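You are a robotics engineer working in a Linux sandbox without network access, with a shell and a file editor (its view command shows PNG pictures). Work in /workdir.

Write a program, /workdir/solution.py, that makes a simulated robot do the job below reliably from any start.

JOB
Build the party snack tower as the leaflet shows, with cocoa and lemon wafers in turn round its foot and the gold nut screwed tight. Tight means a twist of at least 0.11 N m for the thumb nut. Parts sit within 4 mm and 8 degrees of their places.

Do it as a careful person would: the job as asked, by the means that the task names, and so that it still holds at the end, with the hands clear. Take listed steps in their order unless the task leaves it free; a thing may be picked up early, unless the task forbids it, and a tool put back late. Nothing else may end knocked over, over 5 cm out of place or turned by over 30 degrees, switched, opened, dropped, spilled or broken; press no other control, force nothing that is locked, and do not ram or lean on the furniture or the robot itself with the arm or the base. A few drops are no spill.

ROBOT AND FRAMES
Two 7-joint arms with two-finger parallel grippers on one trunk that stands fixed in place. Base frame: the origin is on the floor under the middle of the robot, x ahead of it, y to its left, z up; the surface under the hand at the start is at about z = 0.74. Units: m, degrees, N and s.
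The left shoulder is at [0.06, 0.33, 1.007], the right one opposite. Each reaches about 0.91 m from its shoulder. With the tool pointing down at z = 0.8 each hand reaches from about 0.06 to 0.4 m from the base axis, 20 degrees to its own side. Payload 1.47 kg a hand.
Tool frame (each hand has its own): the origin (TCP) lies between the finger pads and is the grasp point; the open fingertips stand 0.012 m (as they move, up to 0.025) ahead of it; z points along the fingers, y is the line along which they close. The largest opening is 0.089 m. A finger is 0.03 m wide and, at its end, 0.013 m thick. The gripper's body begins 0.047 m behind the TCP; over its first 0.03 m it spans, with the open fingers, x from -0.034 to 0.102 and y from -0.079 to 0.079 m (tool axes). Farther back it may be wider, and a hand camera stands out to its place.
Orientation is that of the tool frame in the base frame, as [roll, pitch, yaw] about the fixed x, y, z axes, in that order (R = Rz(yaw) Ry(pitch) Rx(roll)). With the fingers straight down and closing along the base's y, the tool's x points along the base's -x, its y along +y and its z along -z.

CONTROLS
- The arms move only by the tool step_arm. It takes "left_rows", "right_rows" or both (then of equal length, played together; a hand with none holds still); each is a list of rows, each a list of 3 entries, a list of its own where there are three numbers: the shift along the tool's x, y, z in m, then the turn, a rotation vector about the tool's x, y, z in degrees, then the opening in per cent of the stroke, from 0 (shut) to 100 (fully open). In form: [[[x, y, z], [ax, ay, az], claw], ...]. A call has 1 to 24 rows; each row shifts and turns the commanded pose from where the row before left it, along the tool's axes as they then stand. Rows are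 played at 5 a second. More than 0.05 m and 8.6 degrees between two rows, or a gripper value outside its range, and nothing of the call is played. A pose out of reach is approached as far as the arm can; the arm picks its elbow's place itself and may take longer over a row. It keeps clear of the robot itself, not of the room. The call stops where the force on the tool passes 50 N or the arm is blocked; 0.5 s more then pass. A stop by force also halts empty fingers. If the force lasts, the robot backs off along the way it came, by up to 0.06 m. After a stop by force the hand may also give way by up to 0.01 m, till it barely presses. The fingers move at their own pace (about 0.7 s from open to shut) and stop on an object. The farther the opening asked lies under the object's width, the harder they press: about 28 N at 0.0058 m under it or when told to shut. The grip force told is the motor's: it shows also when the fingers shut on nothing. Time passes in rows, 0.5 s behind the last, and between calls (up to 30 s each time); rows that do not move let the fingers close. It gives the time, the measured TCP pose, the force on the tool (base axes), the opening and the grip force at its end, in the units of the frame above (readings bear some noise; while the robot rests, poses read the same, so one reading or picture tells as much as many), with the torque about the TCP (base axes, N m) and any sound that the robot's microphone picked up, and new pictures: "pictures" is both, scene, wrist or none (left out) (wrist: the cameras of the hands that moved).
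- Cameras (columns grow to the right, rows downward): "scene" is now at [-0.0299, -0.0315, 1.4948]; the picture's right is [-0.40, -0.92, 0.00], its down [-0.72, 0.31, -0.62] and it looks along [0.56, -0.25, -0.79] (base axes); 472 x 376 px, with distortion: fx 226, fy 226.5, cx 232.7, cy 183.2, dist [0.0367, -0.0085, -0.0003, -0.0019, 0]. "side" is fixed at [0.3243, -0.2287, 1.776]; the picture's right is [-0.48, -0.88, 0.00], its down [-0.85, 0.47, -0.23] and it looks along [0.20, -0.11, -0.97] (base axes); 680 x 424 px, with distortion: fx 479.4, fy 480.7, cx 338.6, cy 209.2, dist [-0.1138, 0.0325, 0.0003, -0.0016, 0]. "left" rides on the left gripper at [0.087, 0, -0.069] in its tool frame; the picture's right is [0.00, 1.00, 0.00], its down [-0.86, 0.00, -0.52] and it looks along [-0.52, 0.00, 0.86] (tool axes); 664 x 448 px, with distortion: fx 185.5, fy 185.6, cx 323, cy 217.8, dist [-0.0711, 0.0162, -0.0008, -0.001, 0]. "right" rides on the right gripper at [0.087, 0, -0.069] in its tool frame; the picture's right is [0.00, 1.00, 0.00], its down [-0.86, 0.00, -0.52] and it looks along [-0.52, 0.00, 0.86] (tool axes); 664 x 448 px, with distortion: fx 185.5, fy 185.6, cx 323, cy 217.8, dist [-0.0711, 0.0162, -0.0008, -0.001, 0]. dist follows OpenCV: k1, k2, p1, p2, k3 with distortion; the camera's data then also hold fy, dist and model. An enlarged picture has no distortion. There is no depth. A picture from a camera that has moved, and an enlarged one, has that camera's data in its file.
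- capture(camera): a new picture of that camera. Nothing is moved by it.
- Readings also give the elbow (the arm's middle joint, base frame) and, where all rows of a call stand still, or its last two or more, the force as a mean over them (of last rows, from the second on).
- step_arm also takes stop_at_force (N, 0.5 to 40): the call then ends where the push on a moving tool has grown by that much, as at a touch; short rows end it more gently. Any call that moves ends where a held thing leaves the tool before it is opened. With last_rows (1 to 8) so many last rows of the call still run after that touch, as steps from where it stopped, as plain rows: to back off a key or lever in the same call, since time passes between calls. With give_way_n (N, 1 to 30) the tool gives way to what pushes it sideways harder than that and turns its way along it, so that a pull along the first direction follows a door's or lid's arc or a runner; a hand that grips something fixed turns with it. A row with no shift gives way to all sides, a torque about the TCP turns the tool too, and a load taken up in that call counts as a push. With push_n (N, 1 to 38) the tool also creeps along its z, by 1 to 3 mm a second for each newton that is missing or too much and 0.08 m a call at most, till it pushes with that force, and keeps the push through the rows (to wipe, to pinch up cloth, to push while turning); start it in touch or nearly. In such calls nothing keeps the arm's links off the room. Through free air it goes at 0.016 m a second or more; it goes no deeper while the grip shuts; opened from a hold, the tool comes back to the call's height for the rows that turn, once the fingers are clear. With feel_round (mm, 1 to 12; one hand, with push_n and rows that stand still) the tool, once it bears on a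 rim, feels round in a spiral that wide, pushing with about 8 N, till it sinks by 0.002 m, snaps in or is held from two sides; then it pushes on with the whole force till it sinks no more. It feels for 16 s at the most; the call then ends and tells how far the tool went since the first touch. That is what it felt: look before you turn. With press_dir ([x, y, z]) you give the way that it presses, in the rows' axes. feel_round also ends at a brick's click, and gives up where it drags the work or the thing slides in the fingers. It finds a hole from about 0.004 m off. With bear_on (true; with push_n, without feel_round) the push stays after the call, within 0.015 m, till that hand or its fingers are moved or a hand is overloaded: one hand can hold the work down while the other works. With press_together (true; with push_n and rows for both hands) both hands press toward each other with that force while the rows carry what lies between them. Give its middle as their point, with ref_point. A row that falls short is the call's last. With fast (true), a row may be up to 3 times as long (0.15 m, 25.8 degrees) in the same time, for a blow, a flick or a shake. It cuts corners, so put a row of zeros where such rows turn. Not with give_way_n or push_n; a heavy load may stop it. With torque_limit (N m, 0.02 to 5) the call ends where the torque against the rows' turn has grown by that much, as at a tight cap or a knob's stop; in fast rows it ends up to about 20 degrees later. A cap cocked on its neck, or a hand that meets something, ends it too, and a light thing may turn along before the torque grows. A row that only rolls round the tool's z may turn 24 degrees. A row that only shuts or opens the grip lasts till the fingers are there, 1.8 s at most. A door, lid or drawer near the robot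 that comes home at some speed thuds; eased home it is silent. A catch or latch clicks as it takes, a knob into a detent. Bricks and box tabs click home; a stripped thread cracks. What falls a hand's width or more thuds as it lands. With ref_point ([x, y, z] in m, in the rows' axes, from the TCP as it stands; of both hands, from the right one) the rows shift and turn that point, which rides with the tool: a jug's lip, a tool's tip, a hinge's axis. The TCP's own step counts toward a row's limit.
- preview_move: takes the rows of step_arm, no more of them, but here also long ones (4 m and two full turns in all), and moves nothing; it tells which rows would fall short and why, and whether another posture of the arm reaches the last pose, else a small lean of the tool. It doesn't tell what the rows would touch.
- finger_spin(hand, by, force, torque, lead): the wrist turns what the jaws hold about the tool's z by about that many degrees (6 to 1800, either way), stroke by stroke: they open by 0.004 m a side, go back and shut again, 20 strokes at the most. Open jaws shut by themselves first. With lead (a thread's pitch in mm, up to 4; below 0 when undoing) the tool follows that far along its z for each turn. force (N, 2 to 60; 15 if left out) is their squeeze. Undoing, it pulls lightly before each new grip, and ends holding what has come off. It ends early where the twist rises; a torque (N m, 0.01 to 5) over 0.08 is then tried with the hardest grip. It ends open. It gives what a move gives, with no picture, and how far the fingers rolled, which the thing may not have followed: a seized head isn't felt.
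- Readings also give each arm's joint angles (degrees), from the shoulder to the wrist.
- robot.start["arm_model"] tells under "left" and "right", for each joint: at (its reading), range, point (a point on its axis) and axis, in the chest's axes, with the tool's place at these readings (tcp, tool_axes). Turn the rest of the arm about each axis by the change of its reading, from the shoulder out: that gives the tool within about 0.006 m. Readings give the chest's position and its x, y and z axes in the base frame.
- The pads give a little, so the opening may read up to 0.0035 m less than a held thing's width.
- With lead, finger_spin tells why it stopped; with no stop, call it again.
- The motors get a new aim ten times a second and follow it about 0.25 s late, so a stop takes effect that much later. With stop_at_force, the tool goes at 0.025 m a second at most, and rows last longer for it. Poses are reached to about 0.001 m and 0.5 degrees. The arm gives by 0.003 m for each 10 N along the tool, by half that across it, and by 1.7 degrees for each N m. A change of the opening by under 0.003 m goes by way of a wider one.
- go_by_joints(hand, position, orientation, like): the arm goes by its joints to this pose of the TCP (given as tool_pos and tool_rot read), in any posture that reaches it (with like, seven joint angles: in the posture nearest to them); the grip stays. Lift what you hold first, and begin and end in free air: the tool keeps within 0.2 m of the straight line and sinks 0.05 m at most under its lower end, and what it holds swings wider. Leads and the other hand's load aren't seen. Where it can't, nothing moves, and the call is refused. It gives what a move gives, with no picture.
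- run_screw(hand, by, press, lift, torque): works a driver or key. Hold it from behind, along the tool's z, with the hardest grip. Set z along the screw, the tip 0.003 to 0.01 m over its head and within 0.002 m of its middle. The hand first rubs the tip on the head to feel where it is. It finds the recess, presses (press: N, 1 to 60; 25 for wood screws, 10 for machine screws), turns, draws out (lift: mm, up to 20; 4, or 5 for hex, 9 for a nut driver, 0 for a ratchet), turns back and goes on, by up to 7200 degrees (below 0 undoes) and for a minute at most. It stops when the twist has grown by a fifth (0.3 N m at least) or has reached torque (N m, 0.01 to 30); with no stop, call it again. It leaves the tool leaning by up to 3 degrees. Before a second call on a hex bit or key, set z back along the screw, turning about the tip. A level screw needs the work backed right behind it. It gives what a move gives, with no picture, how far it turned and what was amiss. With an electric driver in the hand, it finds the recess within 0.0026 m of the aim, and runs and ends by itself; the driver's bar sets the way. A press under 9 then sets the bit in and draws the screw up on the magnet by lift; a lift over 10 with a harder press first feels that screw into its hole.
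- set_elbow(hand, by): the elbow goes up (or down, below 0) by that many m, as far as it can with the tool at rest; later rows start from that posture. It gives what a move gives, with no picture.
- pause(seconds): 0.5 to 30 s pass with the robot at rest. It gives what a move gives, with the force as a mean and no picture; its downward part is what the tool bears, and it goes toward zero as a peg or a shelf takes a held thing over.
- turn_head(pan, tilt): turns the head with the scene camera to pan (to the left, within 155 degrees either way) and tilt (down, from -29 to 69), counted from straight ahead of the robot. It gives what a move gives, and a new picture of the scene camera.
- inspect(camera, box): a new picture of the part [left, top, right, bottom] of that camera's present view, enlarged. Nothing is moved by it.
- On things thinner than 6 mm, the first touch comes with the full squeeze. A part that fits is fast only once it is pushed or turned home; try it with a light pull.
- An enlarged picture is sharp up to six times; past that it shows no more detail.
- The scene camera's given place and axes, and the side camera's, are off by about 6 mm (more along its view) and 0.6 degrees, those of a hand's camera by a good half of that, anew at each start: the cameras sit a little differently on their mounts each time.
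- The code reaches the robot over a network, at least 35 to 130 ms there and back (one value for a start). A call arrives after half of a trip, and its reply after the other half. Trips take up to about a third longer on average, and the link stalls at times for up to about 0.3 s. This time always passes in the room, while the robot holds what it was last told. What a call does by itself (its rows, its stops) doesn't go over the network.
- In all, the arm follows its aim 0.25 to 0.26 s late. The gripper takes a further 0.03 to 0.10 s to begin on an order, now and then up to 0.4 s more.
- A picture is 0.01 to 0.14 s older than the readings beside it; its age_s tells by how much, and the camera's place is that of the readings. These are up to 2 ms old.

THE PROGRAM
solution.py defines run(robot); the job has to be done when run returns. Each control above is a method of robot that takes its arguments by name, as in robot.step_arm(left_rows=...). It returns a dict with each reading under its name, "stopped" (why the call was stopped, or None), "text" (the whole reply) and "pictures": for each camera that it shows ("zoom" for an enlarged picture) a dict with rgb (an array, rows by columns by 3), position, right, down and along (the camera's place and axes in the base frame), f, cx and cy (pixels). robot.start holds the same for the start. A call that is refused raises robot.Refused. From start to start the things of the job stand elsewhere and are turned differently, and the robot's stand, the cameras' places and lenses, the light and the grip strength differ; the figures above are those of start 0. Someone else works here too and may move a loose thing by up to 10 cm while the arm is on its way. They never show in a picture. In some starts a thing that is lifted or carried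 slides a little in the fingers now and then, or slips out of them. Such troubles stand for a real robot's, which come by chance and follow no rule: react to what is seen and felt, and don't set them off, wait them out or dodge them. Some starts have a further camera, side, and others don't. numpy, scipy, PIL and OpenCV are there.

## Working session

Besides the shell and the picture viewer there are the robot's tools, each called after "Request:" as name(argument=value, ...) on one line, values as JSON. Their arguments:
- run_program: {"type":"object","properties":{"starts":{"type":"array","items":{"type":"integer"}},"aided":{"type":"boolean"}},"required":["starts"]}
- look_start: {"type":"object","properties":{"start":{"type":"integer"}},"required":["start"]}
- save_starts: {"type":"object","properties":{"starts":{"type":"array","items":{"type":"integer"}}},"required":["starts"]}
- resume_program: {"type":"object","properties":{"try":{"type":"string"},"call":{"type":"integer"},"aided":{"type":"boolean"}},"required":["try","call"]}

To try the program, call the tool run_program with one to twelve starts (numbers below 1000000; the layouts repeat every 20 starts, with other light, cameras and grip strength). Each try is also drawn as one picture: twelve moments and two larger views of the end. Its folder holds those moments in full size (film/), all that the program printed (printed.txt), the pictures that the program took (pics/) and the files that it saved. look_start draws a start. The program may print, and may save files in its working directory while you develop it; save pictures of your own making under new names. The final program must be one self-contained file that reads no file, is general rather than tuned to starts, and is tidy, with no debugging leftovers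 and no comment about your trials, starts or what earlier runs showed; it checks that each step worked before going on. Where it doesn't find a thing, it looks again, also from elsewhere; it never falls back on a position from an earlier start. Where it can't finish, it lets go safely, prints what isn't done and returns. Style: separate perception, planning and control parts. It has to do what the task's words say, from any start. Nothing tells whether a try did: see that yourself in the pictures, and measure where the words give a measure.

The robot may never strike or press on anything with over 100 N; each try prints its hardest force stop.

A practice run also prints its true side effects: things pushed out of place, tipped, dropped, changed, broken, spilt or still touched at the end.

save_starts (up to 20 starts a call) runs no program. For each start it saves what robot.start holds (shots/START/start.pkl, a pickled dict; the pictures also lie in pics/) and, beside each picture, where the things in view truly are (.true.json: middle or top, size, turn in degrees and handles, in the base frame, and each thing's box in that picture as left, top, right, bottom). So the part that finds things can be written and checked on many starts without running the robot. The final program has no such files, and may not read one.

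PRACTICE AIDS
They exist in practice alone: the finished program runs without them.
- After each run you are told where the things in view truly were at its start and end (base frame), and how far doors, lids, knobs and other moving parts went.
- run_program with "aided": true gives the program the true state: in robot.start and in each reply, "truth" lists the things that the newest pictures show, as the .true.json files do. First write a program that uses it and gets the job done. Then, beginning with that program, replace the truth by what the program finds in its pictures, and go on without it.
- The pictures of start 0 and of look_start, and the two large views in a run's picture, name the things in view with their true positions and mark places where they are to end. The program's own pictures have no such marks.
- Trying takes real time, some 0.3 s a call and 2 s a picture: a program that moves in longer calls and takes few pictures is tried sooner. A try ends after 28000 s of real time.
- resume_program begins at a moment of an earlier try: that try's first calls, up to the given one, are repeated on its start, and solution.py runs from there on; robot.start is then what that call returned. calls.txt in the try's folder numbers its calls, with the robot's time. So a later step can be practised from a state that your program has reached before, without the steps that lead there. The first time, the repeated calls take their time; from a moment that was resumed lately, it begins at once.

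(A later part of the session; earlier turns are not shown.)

View /workdir/view/a.png

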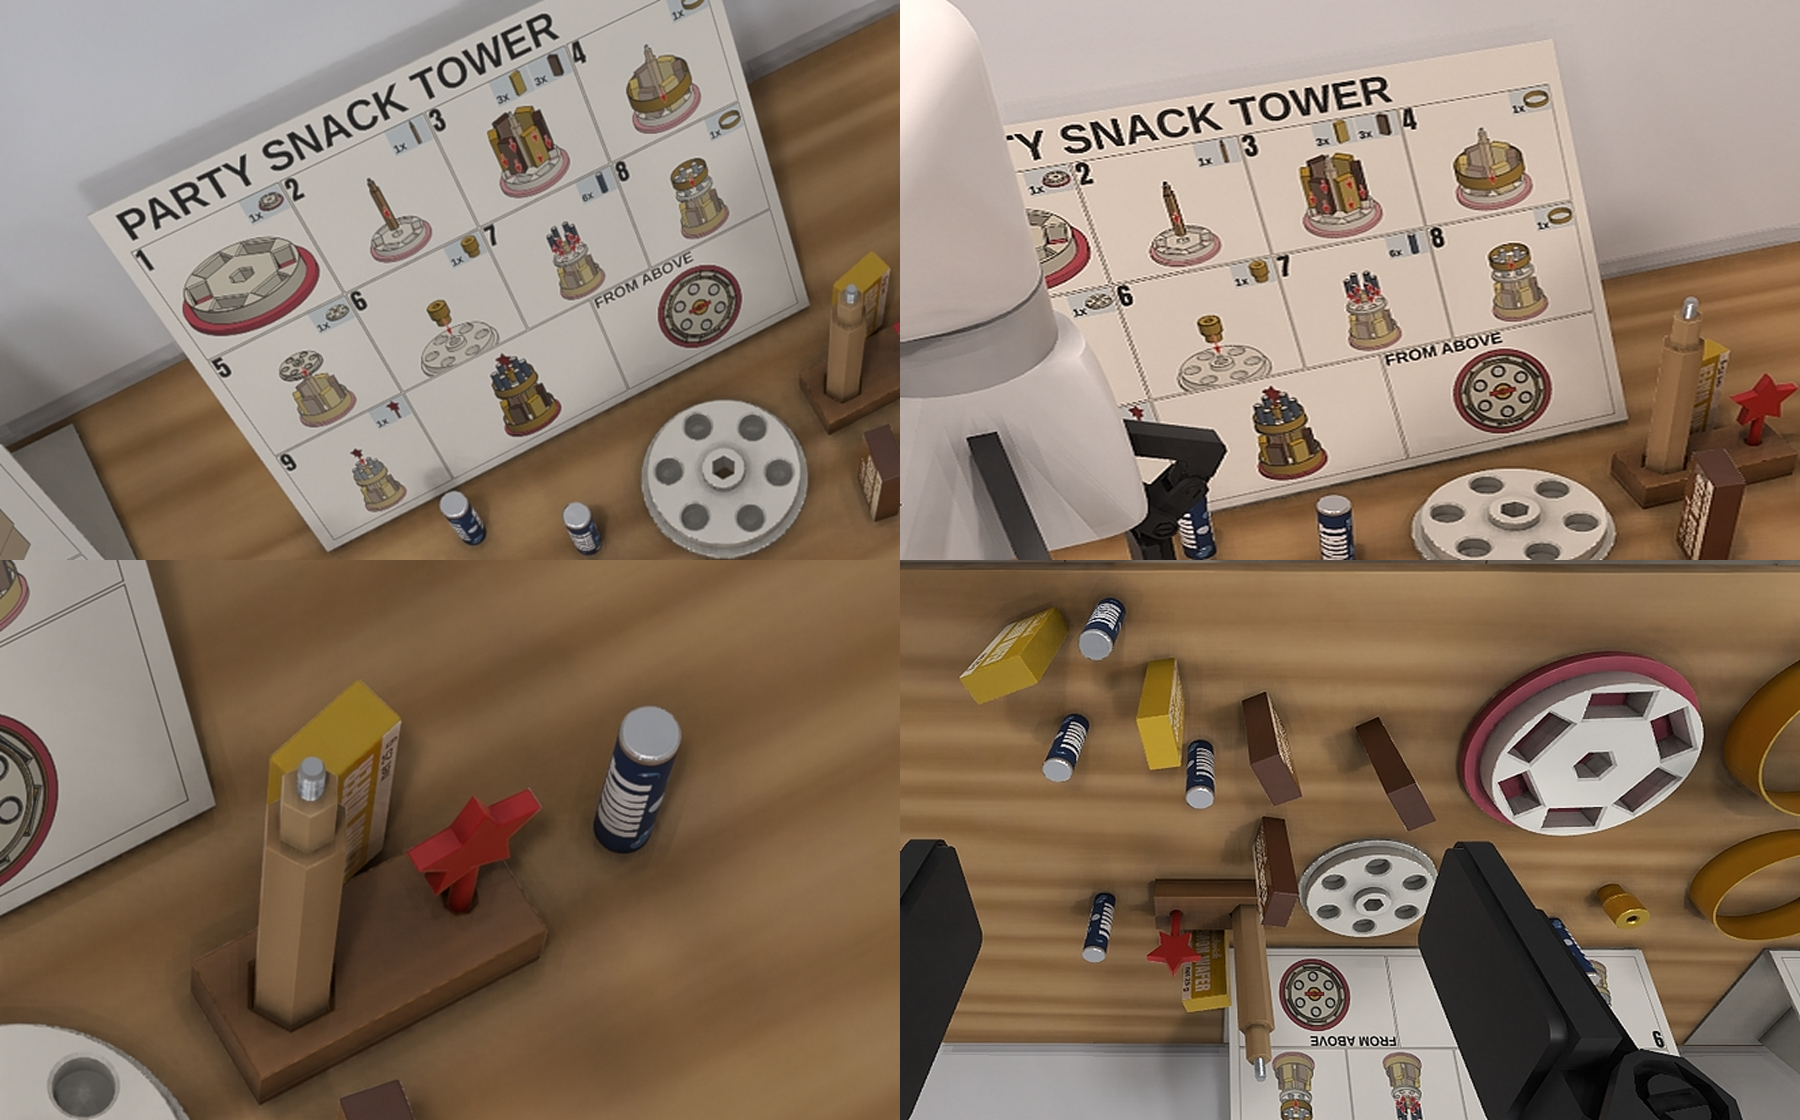

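```bash
cd /workdir; cat > solution.py <<'E'
import numpy as np, cv2, pickle
def save(name, r):
    p = r['pictures']['zoom']
    cv2.imwrite(name + '.png', p['rgb'][..., ::-1])
def run(robot):
    r = robot.inspect(camera='side', box=[118, 30, 231, 100]); save('z0', r); print(r['text'])
    r = robot.inspect(camera='side', box=[205, 0, 318, 70]); save('z1', r)
    r = robot.inspect(camera='side', box=[140, 85, 253, 155]); save('z2', r)
    r = robot.inspect(camera='side', box=[230, 40, 343, 110]); save('z3', r)
    r = robot.inspect(camera='side', box=[160, 100, 273, 170]); save('z4', r)
    r = robot.inspect(camera='side', box=[230, 65, 343, 135]); save('z5', r)
E
```

```text
(no output)
```

Request:
run_program(starts=[0])

```text
start 0: the program ran to its end; ended at 1 s after 6 calls; force stops 0; side effects: none; picture: runs/003_start0/film.png
truly, at the start (base frame, m): tower base middle [0.504, -0.238, 0.757], turned -87.0 degrees; six-sided post middle [0.69, -0.485, 0.831], turned -90.0 degrees; cocoa wafer middle [0.5, -0.391, 0.786], turned 31.0 degrees; lemon wafer middle [0.447, -0.552, 0.786], turned -171.0 degrees; cocoa wafer middle [0.477, -0.48, 0.786], turned -154.0 degrees; lemon wafer middle [0.403, -0.64, 0.786], turned -67.0 degrees; cocoa wafer middle [0.605, -0.468, 0.786], turned -10.0 degrees; lemon wafer middle [0.732, -0.522, 0.786], turned -75.0 degrees; upper tier middle [0.674, -0.372, 0.753], turned -90.0 degrees; mint roll middle [0.389, -0.589, 0.775], turned 173.0 degrees; mint roll middle [0.728, -0.183, 0.775], turned -74.0 degrees; mint roll middle [0.678, -0.256, 0.775], turned 145.0 degrees; mint roll middle [0.485, -0.623, 0.775], turned -52.0 degrees; mint roll middle [0.694, -0.619, 0.775], turned -68.0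 degrees; mint roll middle [0.51, -0.528, 0.775], turned -37.0 degrees; large gold collar middle [0.479, -0.045, 0.757], turned -82.0 degrees
truly, at the end (base frame, m): tower base middle [0.504, -0.238, 0.757], turned -87.0 degrees; six-sided post middle [0.69, -0.485, 0.831], turned -90.0 degrees; cocoa wafer middle [0.5, -0.391, 0.786], turned 31.0 degrees; lemon wafer middle [0.447, -0.552, 0.786], turned -171.0 degrees; cocoa wafer middle [0.477, -0.48, 0.786], turned -154.0 degrees; lemon wafer middle [0.403, -0.64, 0.786], turned -67.0 degrees; cocoa wafer middle [0.605, -0.468, 0.786], turned -10.0 degrees; lemon wafer middle [0.732, -0.522, 0.786], turned -75.0 degrees; upper tier middle [0.674, -0.372, 0.753], turned -90.0 degrees; mint roll middle [0.389, -0.589, 0.775], turned 173.0 degrees; mint roll middle [0.728, -0.183, 0.775], turned -74.0 degrees; mint roll middle [0.678, -0.256, 0.775], turned 145.0 degrees; mint roll middle [0.485, -0.623, 0.775], turned -52.0 degrees; mint roll middle [0.694, -0.619, 0.775], turned -68.0 degrees; mint roll middle [0.51, -0.528, 0.775], turned -37.0 degrees; large gold collar middle [0.479, -0.045, 0.757], turned -82.0 degrees
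5.61 times; it has an f, cx and cy of its own
```

```bash
cd /workdir; python3 -c "
import cv2,numpy as np,glob
d=sorted(glob.glob('runs/*'))[-1]+'/'
f=lambda n: cv2.resize(cv2.imread(d+n+'.png'),(980,610),interpolation=cv2.INTER_CUBIC)
cv2.imwrite('view/a.png',np.vstack([np.hstack([f('z0'),f('z1')]),np.hstack([f('z2'),f('z3')]),np.hstack([f('z4'),f('z5')])]))"
```

```text
(no output)
```

View /workdir/view/a.png

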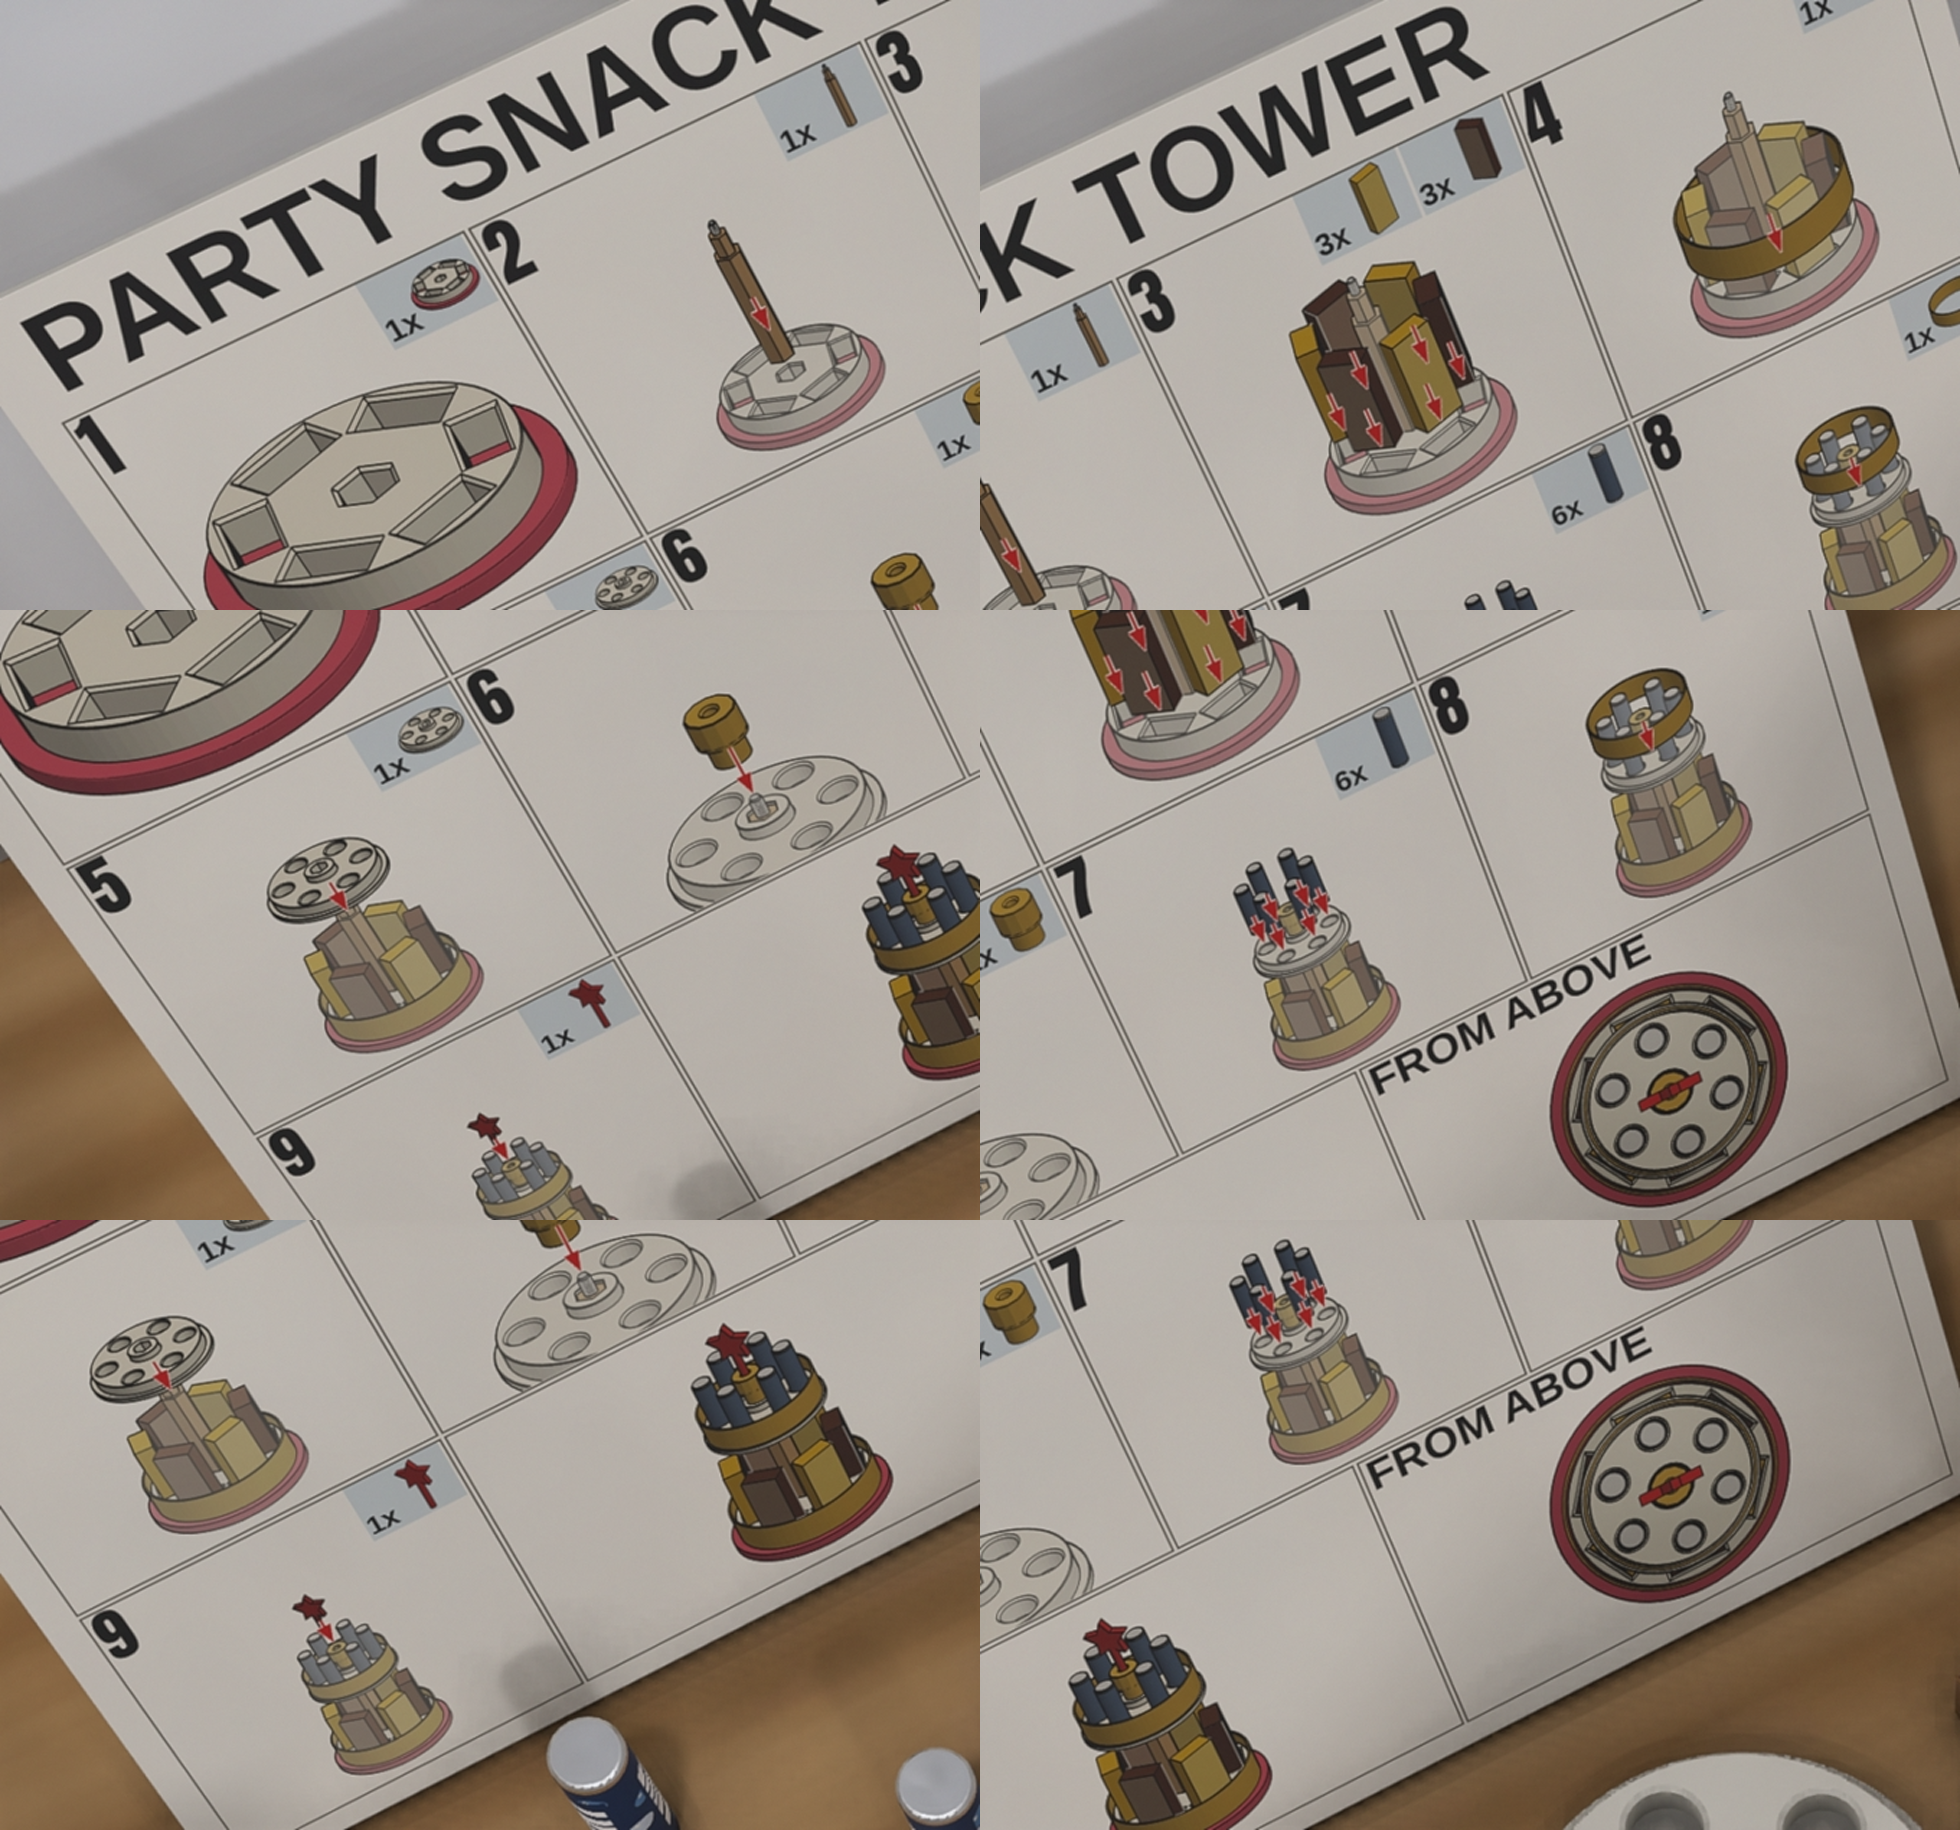

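```bash
cd /workdir; python3 -c "import torch" ; python3 -c "import matplotlib"; python3 -c "import mujoco"; which gcc g++; python3 --version; cat > tools/truth.py <<'E'
import json,glob
def things(s):
    T={}
    for f in glob.glob(f'/workdir/shots/{s}/pics/*.true.json'):
        for t in json.load(open(f))['things']:
            T[(t['name'],tuple(t['centre']))]=t
    return list(T.values())
E
python3 -c "
import sys; sys.path.insert(0,'tools')
from truth import *
import numpy as np,cv2
im=np.full((4*330,5*390,3),255,np.uint8)
allp=[]
for s in range(20):
    T=things(s)
    g=lambda n:[t for t in T if t['name']==n][0]
    b=g('tower base');p=g('six-sided post');u=g('upper tier');c=g('large gold collar')
    sm=[t for t in T if 'wafer' in t['name'] or 'roll' in t['name']]
    P=np.array([t['centre'][:2] for t in sm]);allp+=list(P)
    D=np.linalg.norm(P[:,None]-P[None],axis=2)+np.eye(12)
    print(s,b['centre'],b['yaw'],'post',p['centre'],p['yaw'],'tier',u['centre'][:2],u['yaw'],'col',c['centre'][:2],'mind %.3f topost %.3f tobase %.3f totier %.3f tocol %.3f'%(D.min(),np.linalg.norm(P-p['centre'][:2],axis=1).min(),np.linalg.norm(P-b['centre'][:2],axis=1).min(),np.linalg.norm(P-u['centre'][:2],axis=1).min(),np.linalg.norm(P-c['centre'][:2],axis=1).min()), set(t['tilt'] for t in T), set(tuple(t['size']) for t in T)==set(tuple(t['size']) for t in things(0)))
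    ox,oy=(s%5)*390,(s//5)*330
    px=lambda q:(int(ox+(0.12-q[1])*430),int(oy+(0.95-q[0])*430))
    cv2.putText(im,str(s),(ox+5,oy+40),0,0.8,(0,0,0),2)
    cv2.rectangle(im,(ox,oy),(ox+390,oy+330),(0,0,0))
    for t in T:
        col={'cocoa wafer':(20,40,90),'lemon wafer':(0,200,220),'mint roll':(200,50,0),'six-sided post':(0,0,255)}.get(t['name'],(120,120,120))
        if 'wafer' in t['name']:
            a=np.radians(t['yaw']);e=np.array([np.cos(a),np.sin(a)]);n=np.array([-e[1],e[0]]);cc=np.array(t['centre'][:2])
            cv2.fillPoly(im,[np.array([px(cc+i*.02*e+j*.01*n) for i,j in[(1,1),(1,-1),(-1,-1),(-1,1)]])],col)
        else: cv2.circle(im,px(t['centre']),int(t['size'][0]/2*430),col,2)
allp=np.array(allp);print(allp.min(0),allp.max(0))
cv2.imwrite('view/a.png',im)
"
```

```text
Python 3.13.15
0 [0.504, -0.238, 0.757] -87.0 post [0.69, -0.485, 0.831] -90.0 tier [0.674, -0.372] -90.0 col [0.479, -0.045] mind 0.053 topost 0.056 tobase 0.153 totier 0.116 tocol 0.285 {0} True
1 [0.374, -0.204, 0.757] -89.0 post [0.59, -0.435, 0.831] -90.0 tier [0.583, -0.243] -90.0 col [0.359, 0.01] mind 0.047 topost 0.073 tobase 0.149 totier 0.153 tocol 0.359 {0} True
2 [0.445, -0.145, 0.757] -90.0 post [0.64, -0.385, 0.831] -90.0 tier [0.538, -0.315] -87.0 col [0.411, 0.071] mind 0.048 topost 0.071 tobase 0.134 totier 0.117 tocol 0.160 {0} True
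3 [0.367, -0.209, 0.757] 4.0 post [0.59, -0.385, 0.831] -90.0 tier [0.585, -0.255] -90.0 col [0.366, 0.05] mind 0.057 topost 0.088 tobase 0.139 totier 0.144 tocol 0.206 {0} True
4 [0.395, -0.195, 0.757] -90.0 post [0.59, -0.435, 0.831] -90.0 tier [0.57, -0.295] -87.0 col [0.386, 0.024] mind 0.056 topost 0.055 tobase 0.108 totier 0.111 tocol 0.235 {0} True
5 [0.395, -0.145, 0.757] -90.0 post [0.59, -0.385, 0.831] -90.0 tier [0.567, -0.246] -96.0 col [0.372, 0.056] mind 0.050 topost 0.066 tobase 0.125 totier 0.117 tocol 0.312 {0} True
6 [0.521, -0.245, 0.757] -86.0 post [0.74, -0.485, 0.831] -90.0 tier [0.706, -0.389] -91.0 col [0.54, -0.043] mind 0.050 topost 0.081 tobase 0.138 totier 0.142 tocol 0.306 {0} True
7 [0.395, -0.195, 0.757] -90.0 post [0.59, -0.435, 0.831] -90.0 tier [0.584, -0.313] -87.0 col [0.409, -0.004] mind 0.052 topost 0.058 tobase 0.148 totier 0.110 tocol 0.155 {0} True
8 [0.358, -0.186, 0.757] -174.0 post [0.59, -0.435, 0.831] -90.0 tier [0.586, -0.315] -92.0 col [0.354, 0.007] mind 0.064 topost 0.081 tobase 0.136 totier 0.098 tocol 0.276 {0} True
9 [0.357, -0.133, 0.757] -94.0 post [0.54, -0.385, 0.831] -90.0 tier [0.528, -0.22] -89.0 col [0.344, 0.075] mind 0.055 topost 0.077 tobase 0.146 totier 0.123 tocol 0.354 {0} True
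10 [0.465, -0.149, 0.757] -95.0 post [0.64, -0.385, 0.831] -90.0 tier [0.635, -0.255] -90.0 col [0.416, 0.043] mind 0.053 topost 0.115 tobase 0.133 totier 0.105 tocol 0.274 {0} True
11 [0.513, -0.157, 0.757] -90.0 post [0.69, -0.385, 0.831] -90.0 tier [0.678, -0.25] 90.0 col [0.466, 0.058] mind 0.058 topost 0.093 tobase 0.124 totier 0.152 tocol 0.344 {0} True
12 [0.445, -0.145, 0.757] -90.0 post [0.64, -0.385, 0.831] -90.0 tier [0.612, -0.288] -89.0 col [0.435, 0.056] mind 0.045 topost 0.109 tobase 0.117 totier 0.121 tocol 0.318 {0} True
13 [0.329, -0.146, 0.757] -87.0 post [0.54, -0.385, 0.831] -90.0 tier [0.5, -0.258] -88.0 col [0.304, 0.074] mind 0.048 topost 0.046 tobase 0.144 totier 0.114 tocol 0.361 {0} True
14 [0.395, -0.145, 0.757] -90.0 post [0.59, -0.385, 0.831] -90.0 tier [0.578, -0.235] -94.0 col [0.388, 0.047] mind 0.051 topost 0.052 tobase 0.124 totier 0.117 tocol 0.132 {0} True
15 [0.329, -0.15, 0.757] -176.0 post [0.54, -0.385, 0.831] -90.0 tier [0.535, -0.255] -90.0 col [0.309, 0.06] mind 0.052 topost 0.048 tobase 0.143 totier 0.108 tocol 0.278 {0} True
16 [0.34, -0.163, 0.757] -93.0 post [0.54, -0.385, 0.831] -90.0 tier [0.533, -0.248] -85.0 col [0.334, 0.046] mind 0.058 topost 0.090 tobase 0.175 totier 0.185 tocol 0.176 {0} True
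17 [0.389, -0.232, 0.757] -89.0 post [0.59, -0.435, 0.831] -90.0 tier [0.585, -0.305] -90.0 col [0.381, 0.024] mind 0.049 topost 0.106 tobase 0.118 totier 0.104 tocol 0.287 {0} True
18 [0.41, -0.215, 0.757] -98.0 post [0.59, -0.435, 0.831] -90.0 tier [0.585, -0.305] -90.0 col [0.392, 0.009] mind 0.049 topost 0.094 tobase 0.155 totier 0.119 tocol 0.218 {0} True
19 [0.428, -0.155, 0.757] -98.0 post [0.64, -0.385, 0.831] -90.0 tier [0.644, -0.265] -92.0 col [0.435, 0.051] mind 0.058 topost 0.080 tobase 0.132 totier 0.182 tocol 0.231 {0} True
[ 0.237 -0.66 ] [ 0.866 -0.014]Traceback (most recent call last):
  File "<string>", line 1, in <module>
    import torch
ModuleNotFoundError: No module named 'torch'
Traceback (most recent call last):
  File "<string>", line 1, in <module>
    import matplotlib
ModuleNotFoundError: No module named 'matplotlib'
which: no gcc in (/usr/local/sbin:/usr/local/bin:/usr/sbin:/usr/bin:/sbin:/bin)
which: no g++ in (/usr/local/sbin:/usr/local/bin:/usr/sbin:/usr/bin:/sbin:/bin)
```

View /workdir/view/a.png

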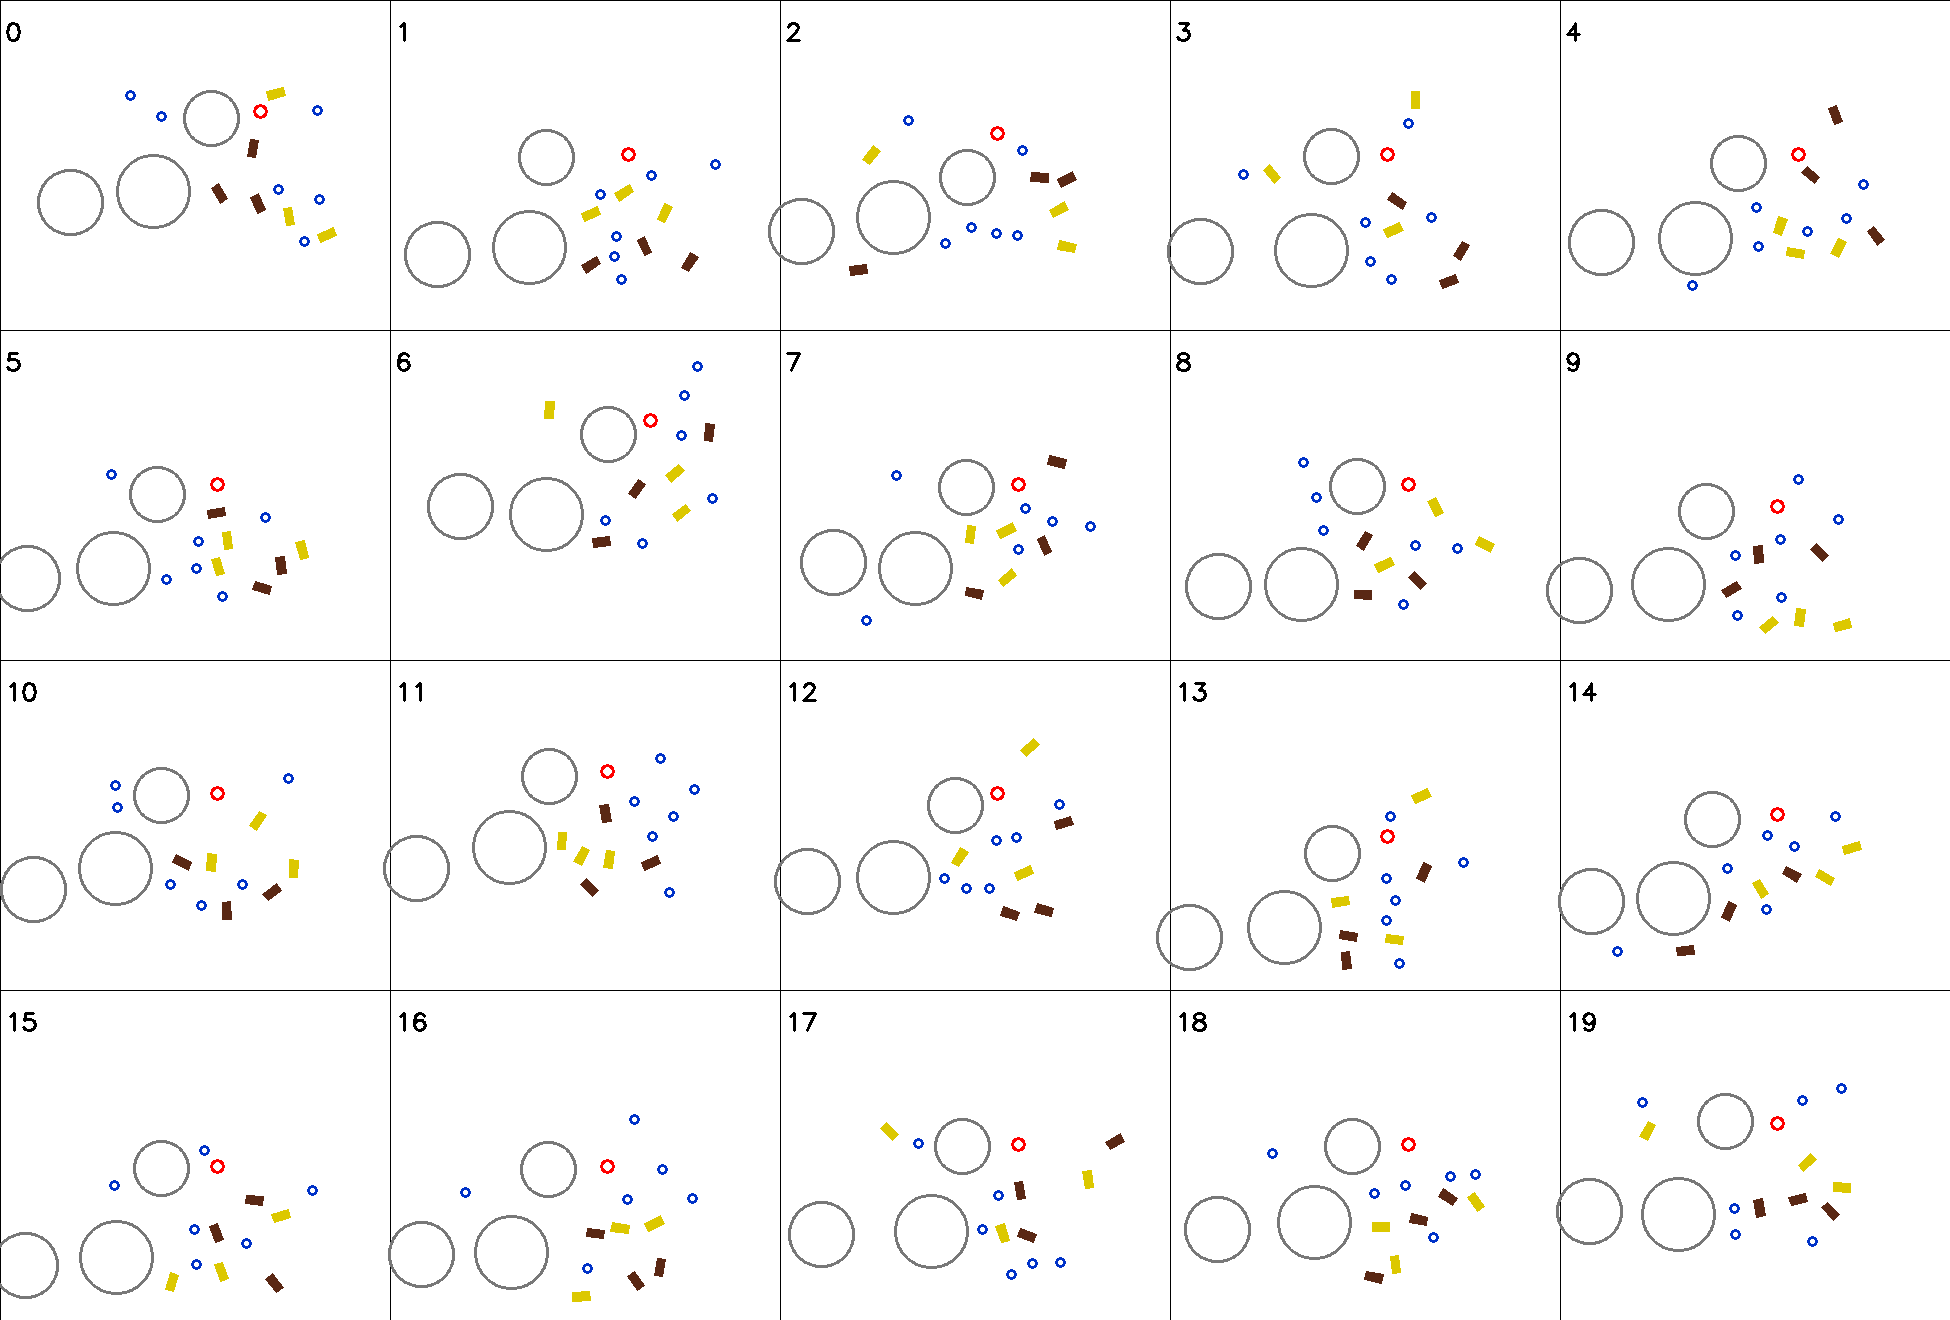

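```bash
cd /workdir; mkdir -p dev; cat > dev/base0.py <<'E'
import numpy as np, cv2, pickle
from scipy.spatial.transform import Rotation as Rot
def rpy(a): return Rot.from_euler('xyz', a, degrees=True).as_matrix()
def rz(d): return Rot.from_euler('z', d, degrees=True).as_matrix()
def ry(d): return Rot.from_euler('y', d, degrees=True).as_matrix()
def rx(d): return Rot.from_euler('x', d, degrees=True).as_matrix()
DOWN = np.diag([-1., 1, -1])
def down(yaw, pitch=0): return rz(yaw) @ DOWN @ ry(pitch)
CAM_P = np.array([0.087, 0, -0.069]); CAM_A = np.array([-0.5171, 0, 0.8559])
class B:
    def __init__(s, robot):
        s.r = robot; s.last = dict(robot.start); s.claw = {'left': 100, 'right': 100}; s.shots = []
    def upd(s, r):
        s.last.update({k: v for k, v in r.items() if k not in ('pictures',)}); return r
    def pose(s, h): return np.array(s.last[h + '_tool_pos']), rpy(s.last[h + '_tool_rot'])
    def rows(s, h, p, R, step=0.04, ang=8, claw=None, start=None):
        p0, R0 = start or s.pose(h)
        rv = Rot.from_matrix(R0.T @ R).as_rotvec()
        n = int(max(1, np.ceil(np.linalg.norm(p - p0) / step), np.ceil(np.degrees(np.linalg.norm(rv)) / ang)))
        out = []; Rk = R0
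        for i in range(n):
            out.append([list(Rk.T @ (p - p0) / n), list(np.degrees(rv) / n), s.claw[h] if claw is None else claw])
            Rk = Rk @ Rot.from_rotvec(rv / n).as_matrix()
        return out
    def move(s, h, p, R, claw=None, step=0.04, **kw):
        p = np.array(p, float)
        if claw is not None: s.claw[h] = claw
        rows = s.rows(h, p, R, step)
        for i in range(0, len(rows), 24):
            r = s.upd(s.r.step_arm(**{h + '_rows': rows[i:i + 24]}, pictures='none', **kw))
            if r['stopped']: print('STOP', r['stopped']); break
        p1, R1 = s.pose(h)
        print(h, 't', s.last['time'], 'err', np.round((p1 - p) * 1000, 1), np.round(np.degrees(Rot.from_matrix(R1 @ R.T).as_rotvec()), 2), s.last[h + '_joint angles'], 'F', s.last[h + '_wrist_force'], 'open', s.last[h + '_opening'])
        return r
    def grip(s, h, claw):
        s.claw[h] = claw
        r = s.upd(s.r.step_arm(**{h + '_rows': [[[0, 0, 0], [0, 0, 0], claw]]}, pictures='none'))
        print('grip', claw, r[h + '_opening'], r[h + '_finger_force']); return r
    def look_pose(s, target, dist, yaw, pitch):
        R = down(yaw, pitch)
        return np.array(target) - dist * (R @ CAM_A) - R @ CAM_P, R
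    def zoom(s, h, target, width, name):
        p, R = s.pose(h)
        c = R.T @ (np.array(target) - p) - CAM_P
        z = c @ CAM_A; x = c[1] / z; y = c @ np.array([-0.8559, 0, -0.5171]) / z
        r2 = x * x + y * y; k = 1 - 0.0711 * r2 + 0.0162 * r2 * r2
        u, v = 323 + 185.5 * x * k, 217.8 + 185.5 * y * k
        hh = max(185.5 * width / 2 / z, 37)
        box = [max(0, u - hh * 1.48), max(0, v - hh), min(664, u + hh * 1.48), min(448, v + hh)]
        r = s.r.inspect(camera=h, box=[int(round(b)) for b in box])
        s.keep(r, 'zoom', h, name); return r
    def keep(s, r, cam, h, name):
        s.upd(r)
        pic = r['pictures'][cam]
        s.shots.append(dict(name=name, hand=h, pic=pic, last={k: v for k, v in s.last.items() if k not in ('pictures', 'arm_model')}, keys=list(r.keys())))
        pickle.dump(s.shots, open('shots.pkl', 'wb'))
E
cat dev/base0.py > solution.py; cat >> solution.py <<'E'
def run(robot):
    b = B(robot)
    base = [0.504, -0.238, 0.774]
    b.move('left', [0.35, 0.2, 1.05], down(0))
    p, R = b.look_pose(base, 0.25, 0, 31.1); r = b.move('right', p, R); print(r['text'])
    r = b.zoom('right', base, 0.18, 'base_top'); print(r['text'], r.keys(), r['pictures']['zoom'].keys())
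    r = robot.pause(seconds=1.0); b.upd(r); print(r['text'])
    b.zoom('right', base, 0.18, 'base_top2')
    b.zoom('right', base, 0.08, 'base_top_z')
    for yaw in (0, 70, -70):
        p, R = b.look_pose(base, 0.25, yaw, -10); b.move('right', p, R)
        b.zoom('right', base, 0.18, 'base_%d' % yaw)
    p, R = b.look_pose(base, 0.25, 0, -10); b.move('right', p, R)
    tier = [0.674, -0.372, 0.76]
    p, R = b.look_pose(tier, 0.30, 0, 20); b.move('right', p, R); b.zoom('right', tier, 0.14, 'tier_top')
    post = [0.69, -0.485, 0.9]; star = [0.69, -0.545, 0.8]
    for yaw, pitch in ((0, -20), (40, -15), (-40, -15)):
        p, R = b.look_pose(tier, 0.33, yaw, pitch); b.move('right', p, R); b.zoom('right', tier, 0.13, 'tier_%d' % yaw)
        b.zoom('right', post, 0.05, 'post_%d' % yaw)
        b.zoom('right', [0.69, -0.52, 0.82], 0.2, 'holder_%d' % yaw)
        b.zoom('right', star, 0.1, 'star_%d' % yaw)
    b.move('right', [0.35, -0.5, 1.05], down(0))
    nut = [0.68, -0.14, 0.755]
    for yaw, pitch in ((0, -20), (-45, -20), (-30, 10)):
        p, R = b.look_pose(nut, 0.28, yaw, pitch); b.move('left', p, R)
        b.zoom('left', nut, 0.08, 'nut_%d' % yaw)
        b.zoom('left', [0.66, -0.03, 0.755], 0.16, 'small_%d' % yaw)
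        b.zoom('left', [0.479, -0.045, 0.755], 0.18, 'large_%d' % yaw)
E
```

```text
(no output)
```

Request:
run_program(starts=[0])

```text
start 0: the program ran to its end; ended at 40 s after 43 calls; force stops 0; side effects: none; picture: runs/004_start0/film.png
truly, at the start (base frame, m): tower base middle [0.504, -0.238, 0.757], turned -87.0 degrees; six-sided post middle [0.69, -0.485, 0.831], turned -90.0 degrees; cocoa wafer middle [0.5, -0.391, 0.786], turned 31.0 degrees; lemon wafer middle [0.447, -0.552, 0.786], turned -171.0 degrees; cocoa wafer middle [0.477, -0.48, 0.786], turned -154.0 degrees; lemon wafer middle [0.403, -0.64, 0.786], turned -67.0 degrees; cocoa wafer middle [0.605, -0.468, 0.786], turned -10.0 degrees; lemon wafer middle [0.732, -0.522, 0.786], turned -75.0 degrees; upper tier middle [0.674, -0.372, 0.753], turned -90.0 degrees; mint roll middle [0.389, -0.589, 0.775], turned 173.0 degrees; mint roll middle [0.728, -0.183, 0.775], turned -74.0 degrees; mint roll middle [0.678, -0.256, 0.775], turned 145.0 degrees; mint roll middle [0.485, -0.623, 0.775], turned -52.0 degrees; mint roll middle [0.694, -0.619, 0.775], turned -68.0 degrees; mint roll middle [0.51, -0.528, 0.775], turned -37.0 degrees; large gold collar middle [0.479, -0.045, 0.757], turned -82.0 degrees
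truly, at the end (base frame, m): tower base middle [0.504, -0.238, 0.757], turned -87.0 degrees; six-sided post middle [0.69, -0.485, 0.831], turned -90.0 degrees; cocoa wafer middle [0.5, -0.391, 0.786], turned 31.0 degrees; lemon wafer middle [0.447, -0.552, 0.786], turned -171.0 degrees; cocoa wafer middle [0.477, -0.48, 0.786], turned -154.0 degrees; lemon wafer middle [0.403, -0.64, 0.786], turned -67.0 degrees; cocoa wafer middle [0.605, -0.468, 0.786], turned -10.0 degrees; lemon wafer middle [0.732, -0.522, 0.786], turned -75.0 degrees; upper tier middle [0.674, -0.372, 0.753], turned -90.0 degrees; mint roll middle [0.389, -0.589, 0.775], turned 173.0 degrees; mint roll middle [0.728, -0.183, 0.775], turned -74.0 degrees; mint roll middle [0.678, -0.256, 0.775], turned 145.0 degrees; mint roll middle [0.485, -0.623, 0.775], turned -52.0 degrees; mint roll middle [0.694, -0.619, 0.775], turned -68.0 degrees; mint roll middle [0.51, -0.528, 0.775], turned -37.0 degrees; large gold collar middle [0.479, -0.045, 0.757], turned -82.0 degrees
']) dict_keys(['position', 'right', 'down', 'along', 'f', 'cx', 'cy', 'age_s', 'rgb'])
time: 8.1
left_tool_pos: [0.3514, 0.2002, 1.0518]
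left_tool_rot: [-180.0, 0.0, 180.0]
left_wrist_force: [0.0, -0.5, -0.4]
left_mean force: [-0.08, -0.12, 0.02]
left_ft_torque: [0.01, 0.0, 0.02]
left_opening: 0.0889
left_finger_force: 0.0
left_joint angles: [31.1, -31.6, -5.4, 131.8, -2.9, 79.6, -153.0]
left_elbow: [-0.0307, 0.3895, 1.2835]
right_tool_pos: [0.5434, -0.2419, 0.9239]
right_tool_rot: [-179.8, -31.0, -179.9]
right_wrist_force: [-0.3, -0.8, 1.1]
right_mean force: [-0.01, -0.17, 0.18]
right_ft_torque: [0.03, 0.01, 0.01]
right_opening: 0.0887
right_finger_force: 0.1
right_joint angles: [-129.1, -75.8, 82.4, 71.7, 63.3, 129.4, 150.1]
right_elbow: [0.2751, -0.1457, 1.0851]
chest position: [-0.0, 0.0001, 1.0072]
chest axes: [[1.0, 0.0, 0.0], [0.0, 1.0, 0.0], [0.0, 0.0, 1.0]]
head pan, tilt: [-23.5, 52.0]
right t 10.2 err [-2.3  3.2 -2. ] [ 0.1  -0.1   0.02] [-79.0, -95.3, 64.6, 140.9, 80.0, 102.4, 140.2] F [0.1, 0.5, 0.0] open 0.0887
right t 12.8 err [ 0.   0.8 -1.6] [ 0.04  0.4  -0.03] [-99.9, -77.7, 70.2, 128.8, 76.3, 102.6, 59.3] F [0.3, -0.6, -0.2] open 0.0887
right t 16.4 err [  1.2 -35.8  -1.2] [ 0.21 -0.09 39.13] [-96.7, -115.7, 54.6, 128.3, 92.6, 122.9, 175.4] F [-0.9, -0.6, 0.0] open 0.0887
right t 18.0 err [-1.   0.9  1.4] [0.39 0.2  0.27] [-84.6, -103.3, 61.1, 140.1, 83.6, 111.7, 138.2] F [-0.2, 0.7, 0.4] open 0.0887
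right t 20.6 err [-11.2   4.9  -1.1] [-0.28 -1.1  -0.1 ] [-173.1, -71.2, 89.2, 18.7, 79.1, 126.4, 164.8] F [-0.2, -0.1, 0.0] open 0.0887
right t 22.8 err [ 3.3 -1.2 -0.7] [-0.09 -0.1   0.07] [-100.4, -76.8, 70.3, 133.7, 83.7, 83.6, 122.4] F [0.2, -0.1, 0.3] open 0.0887
right t 25.3 err [-0.9 -1.2  2. ] [ 0.08  0.2  -0.15] [-129.3, -61.6, 79.8, 109.7, 74.6, 92.4, 78.9] F [-0.3, 0.1, 0.3] open 0.0887
right t 28.7 err [ 0.1 -6.5  0.1] [ 0.09 -0.2   3.25] [-105.2, -94.0, 64.3, 115.6, 83.6, 99.8, 175.6] F [-0.3, -0.6, -0.1] open 0.0887
right t 31.8 err [ 1.6 -2.4  1. ] [-0.1  0.1  0.1] [-120.0, -66.7, 49.6, 124.2, 46.5, 105.7, 100.8] F [0.4, -0.2, -0.6] open 0.0887
left t 34.6 err [ 0.9 -1.8 -5.6] [0.28 0.1  0.2 ] [43.8, 38.8, 4.0, 79.4, -22.4, 50.3, -120.5] F [0.4, 0.4, 0.8] open 0.0889
left t 36.9 err [-3.  -3.1  7.6] [-0.42 -0.15 -0.47] [5.9, 33.2, 35.2, 95.9, -23.2, 37.6, -176.1] F [-1.4, -1.3, 0.9] open 0.0889
left t 39.1 err [-23.2  31.4 -15.9] [-7.5  -9.57 -5.7 ] [29.0, 63.6, 26.8, 30.1, -23.0, 86.9, -173.8] F [0.2, 0.2, -0.5] open 0.0889
```

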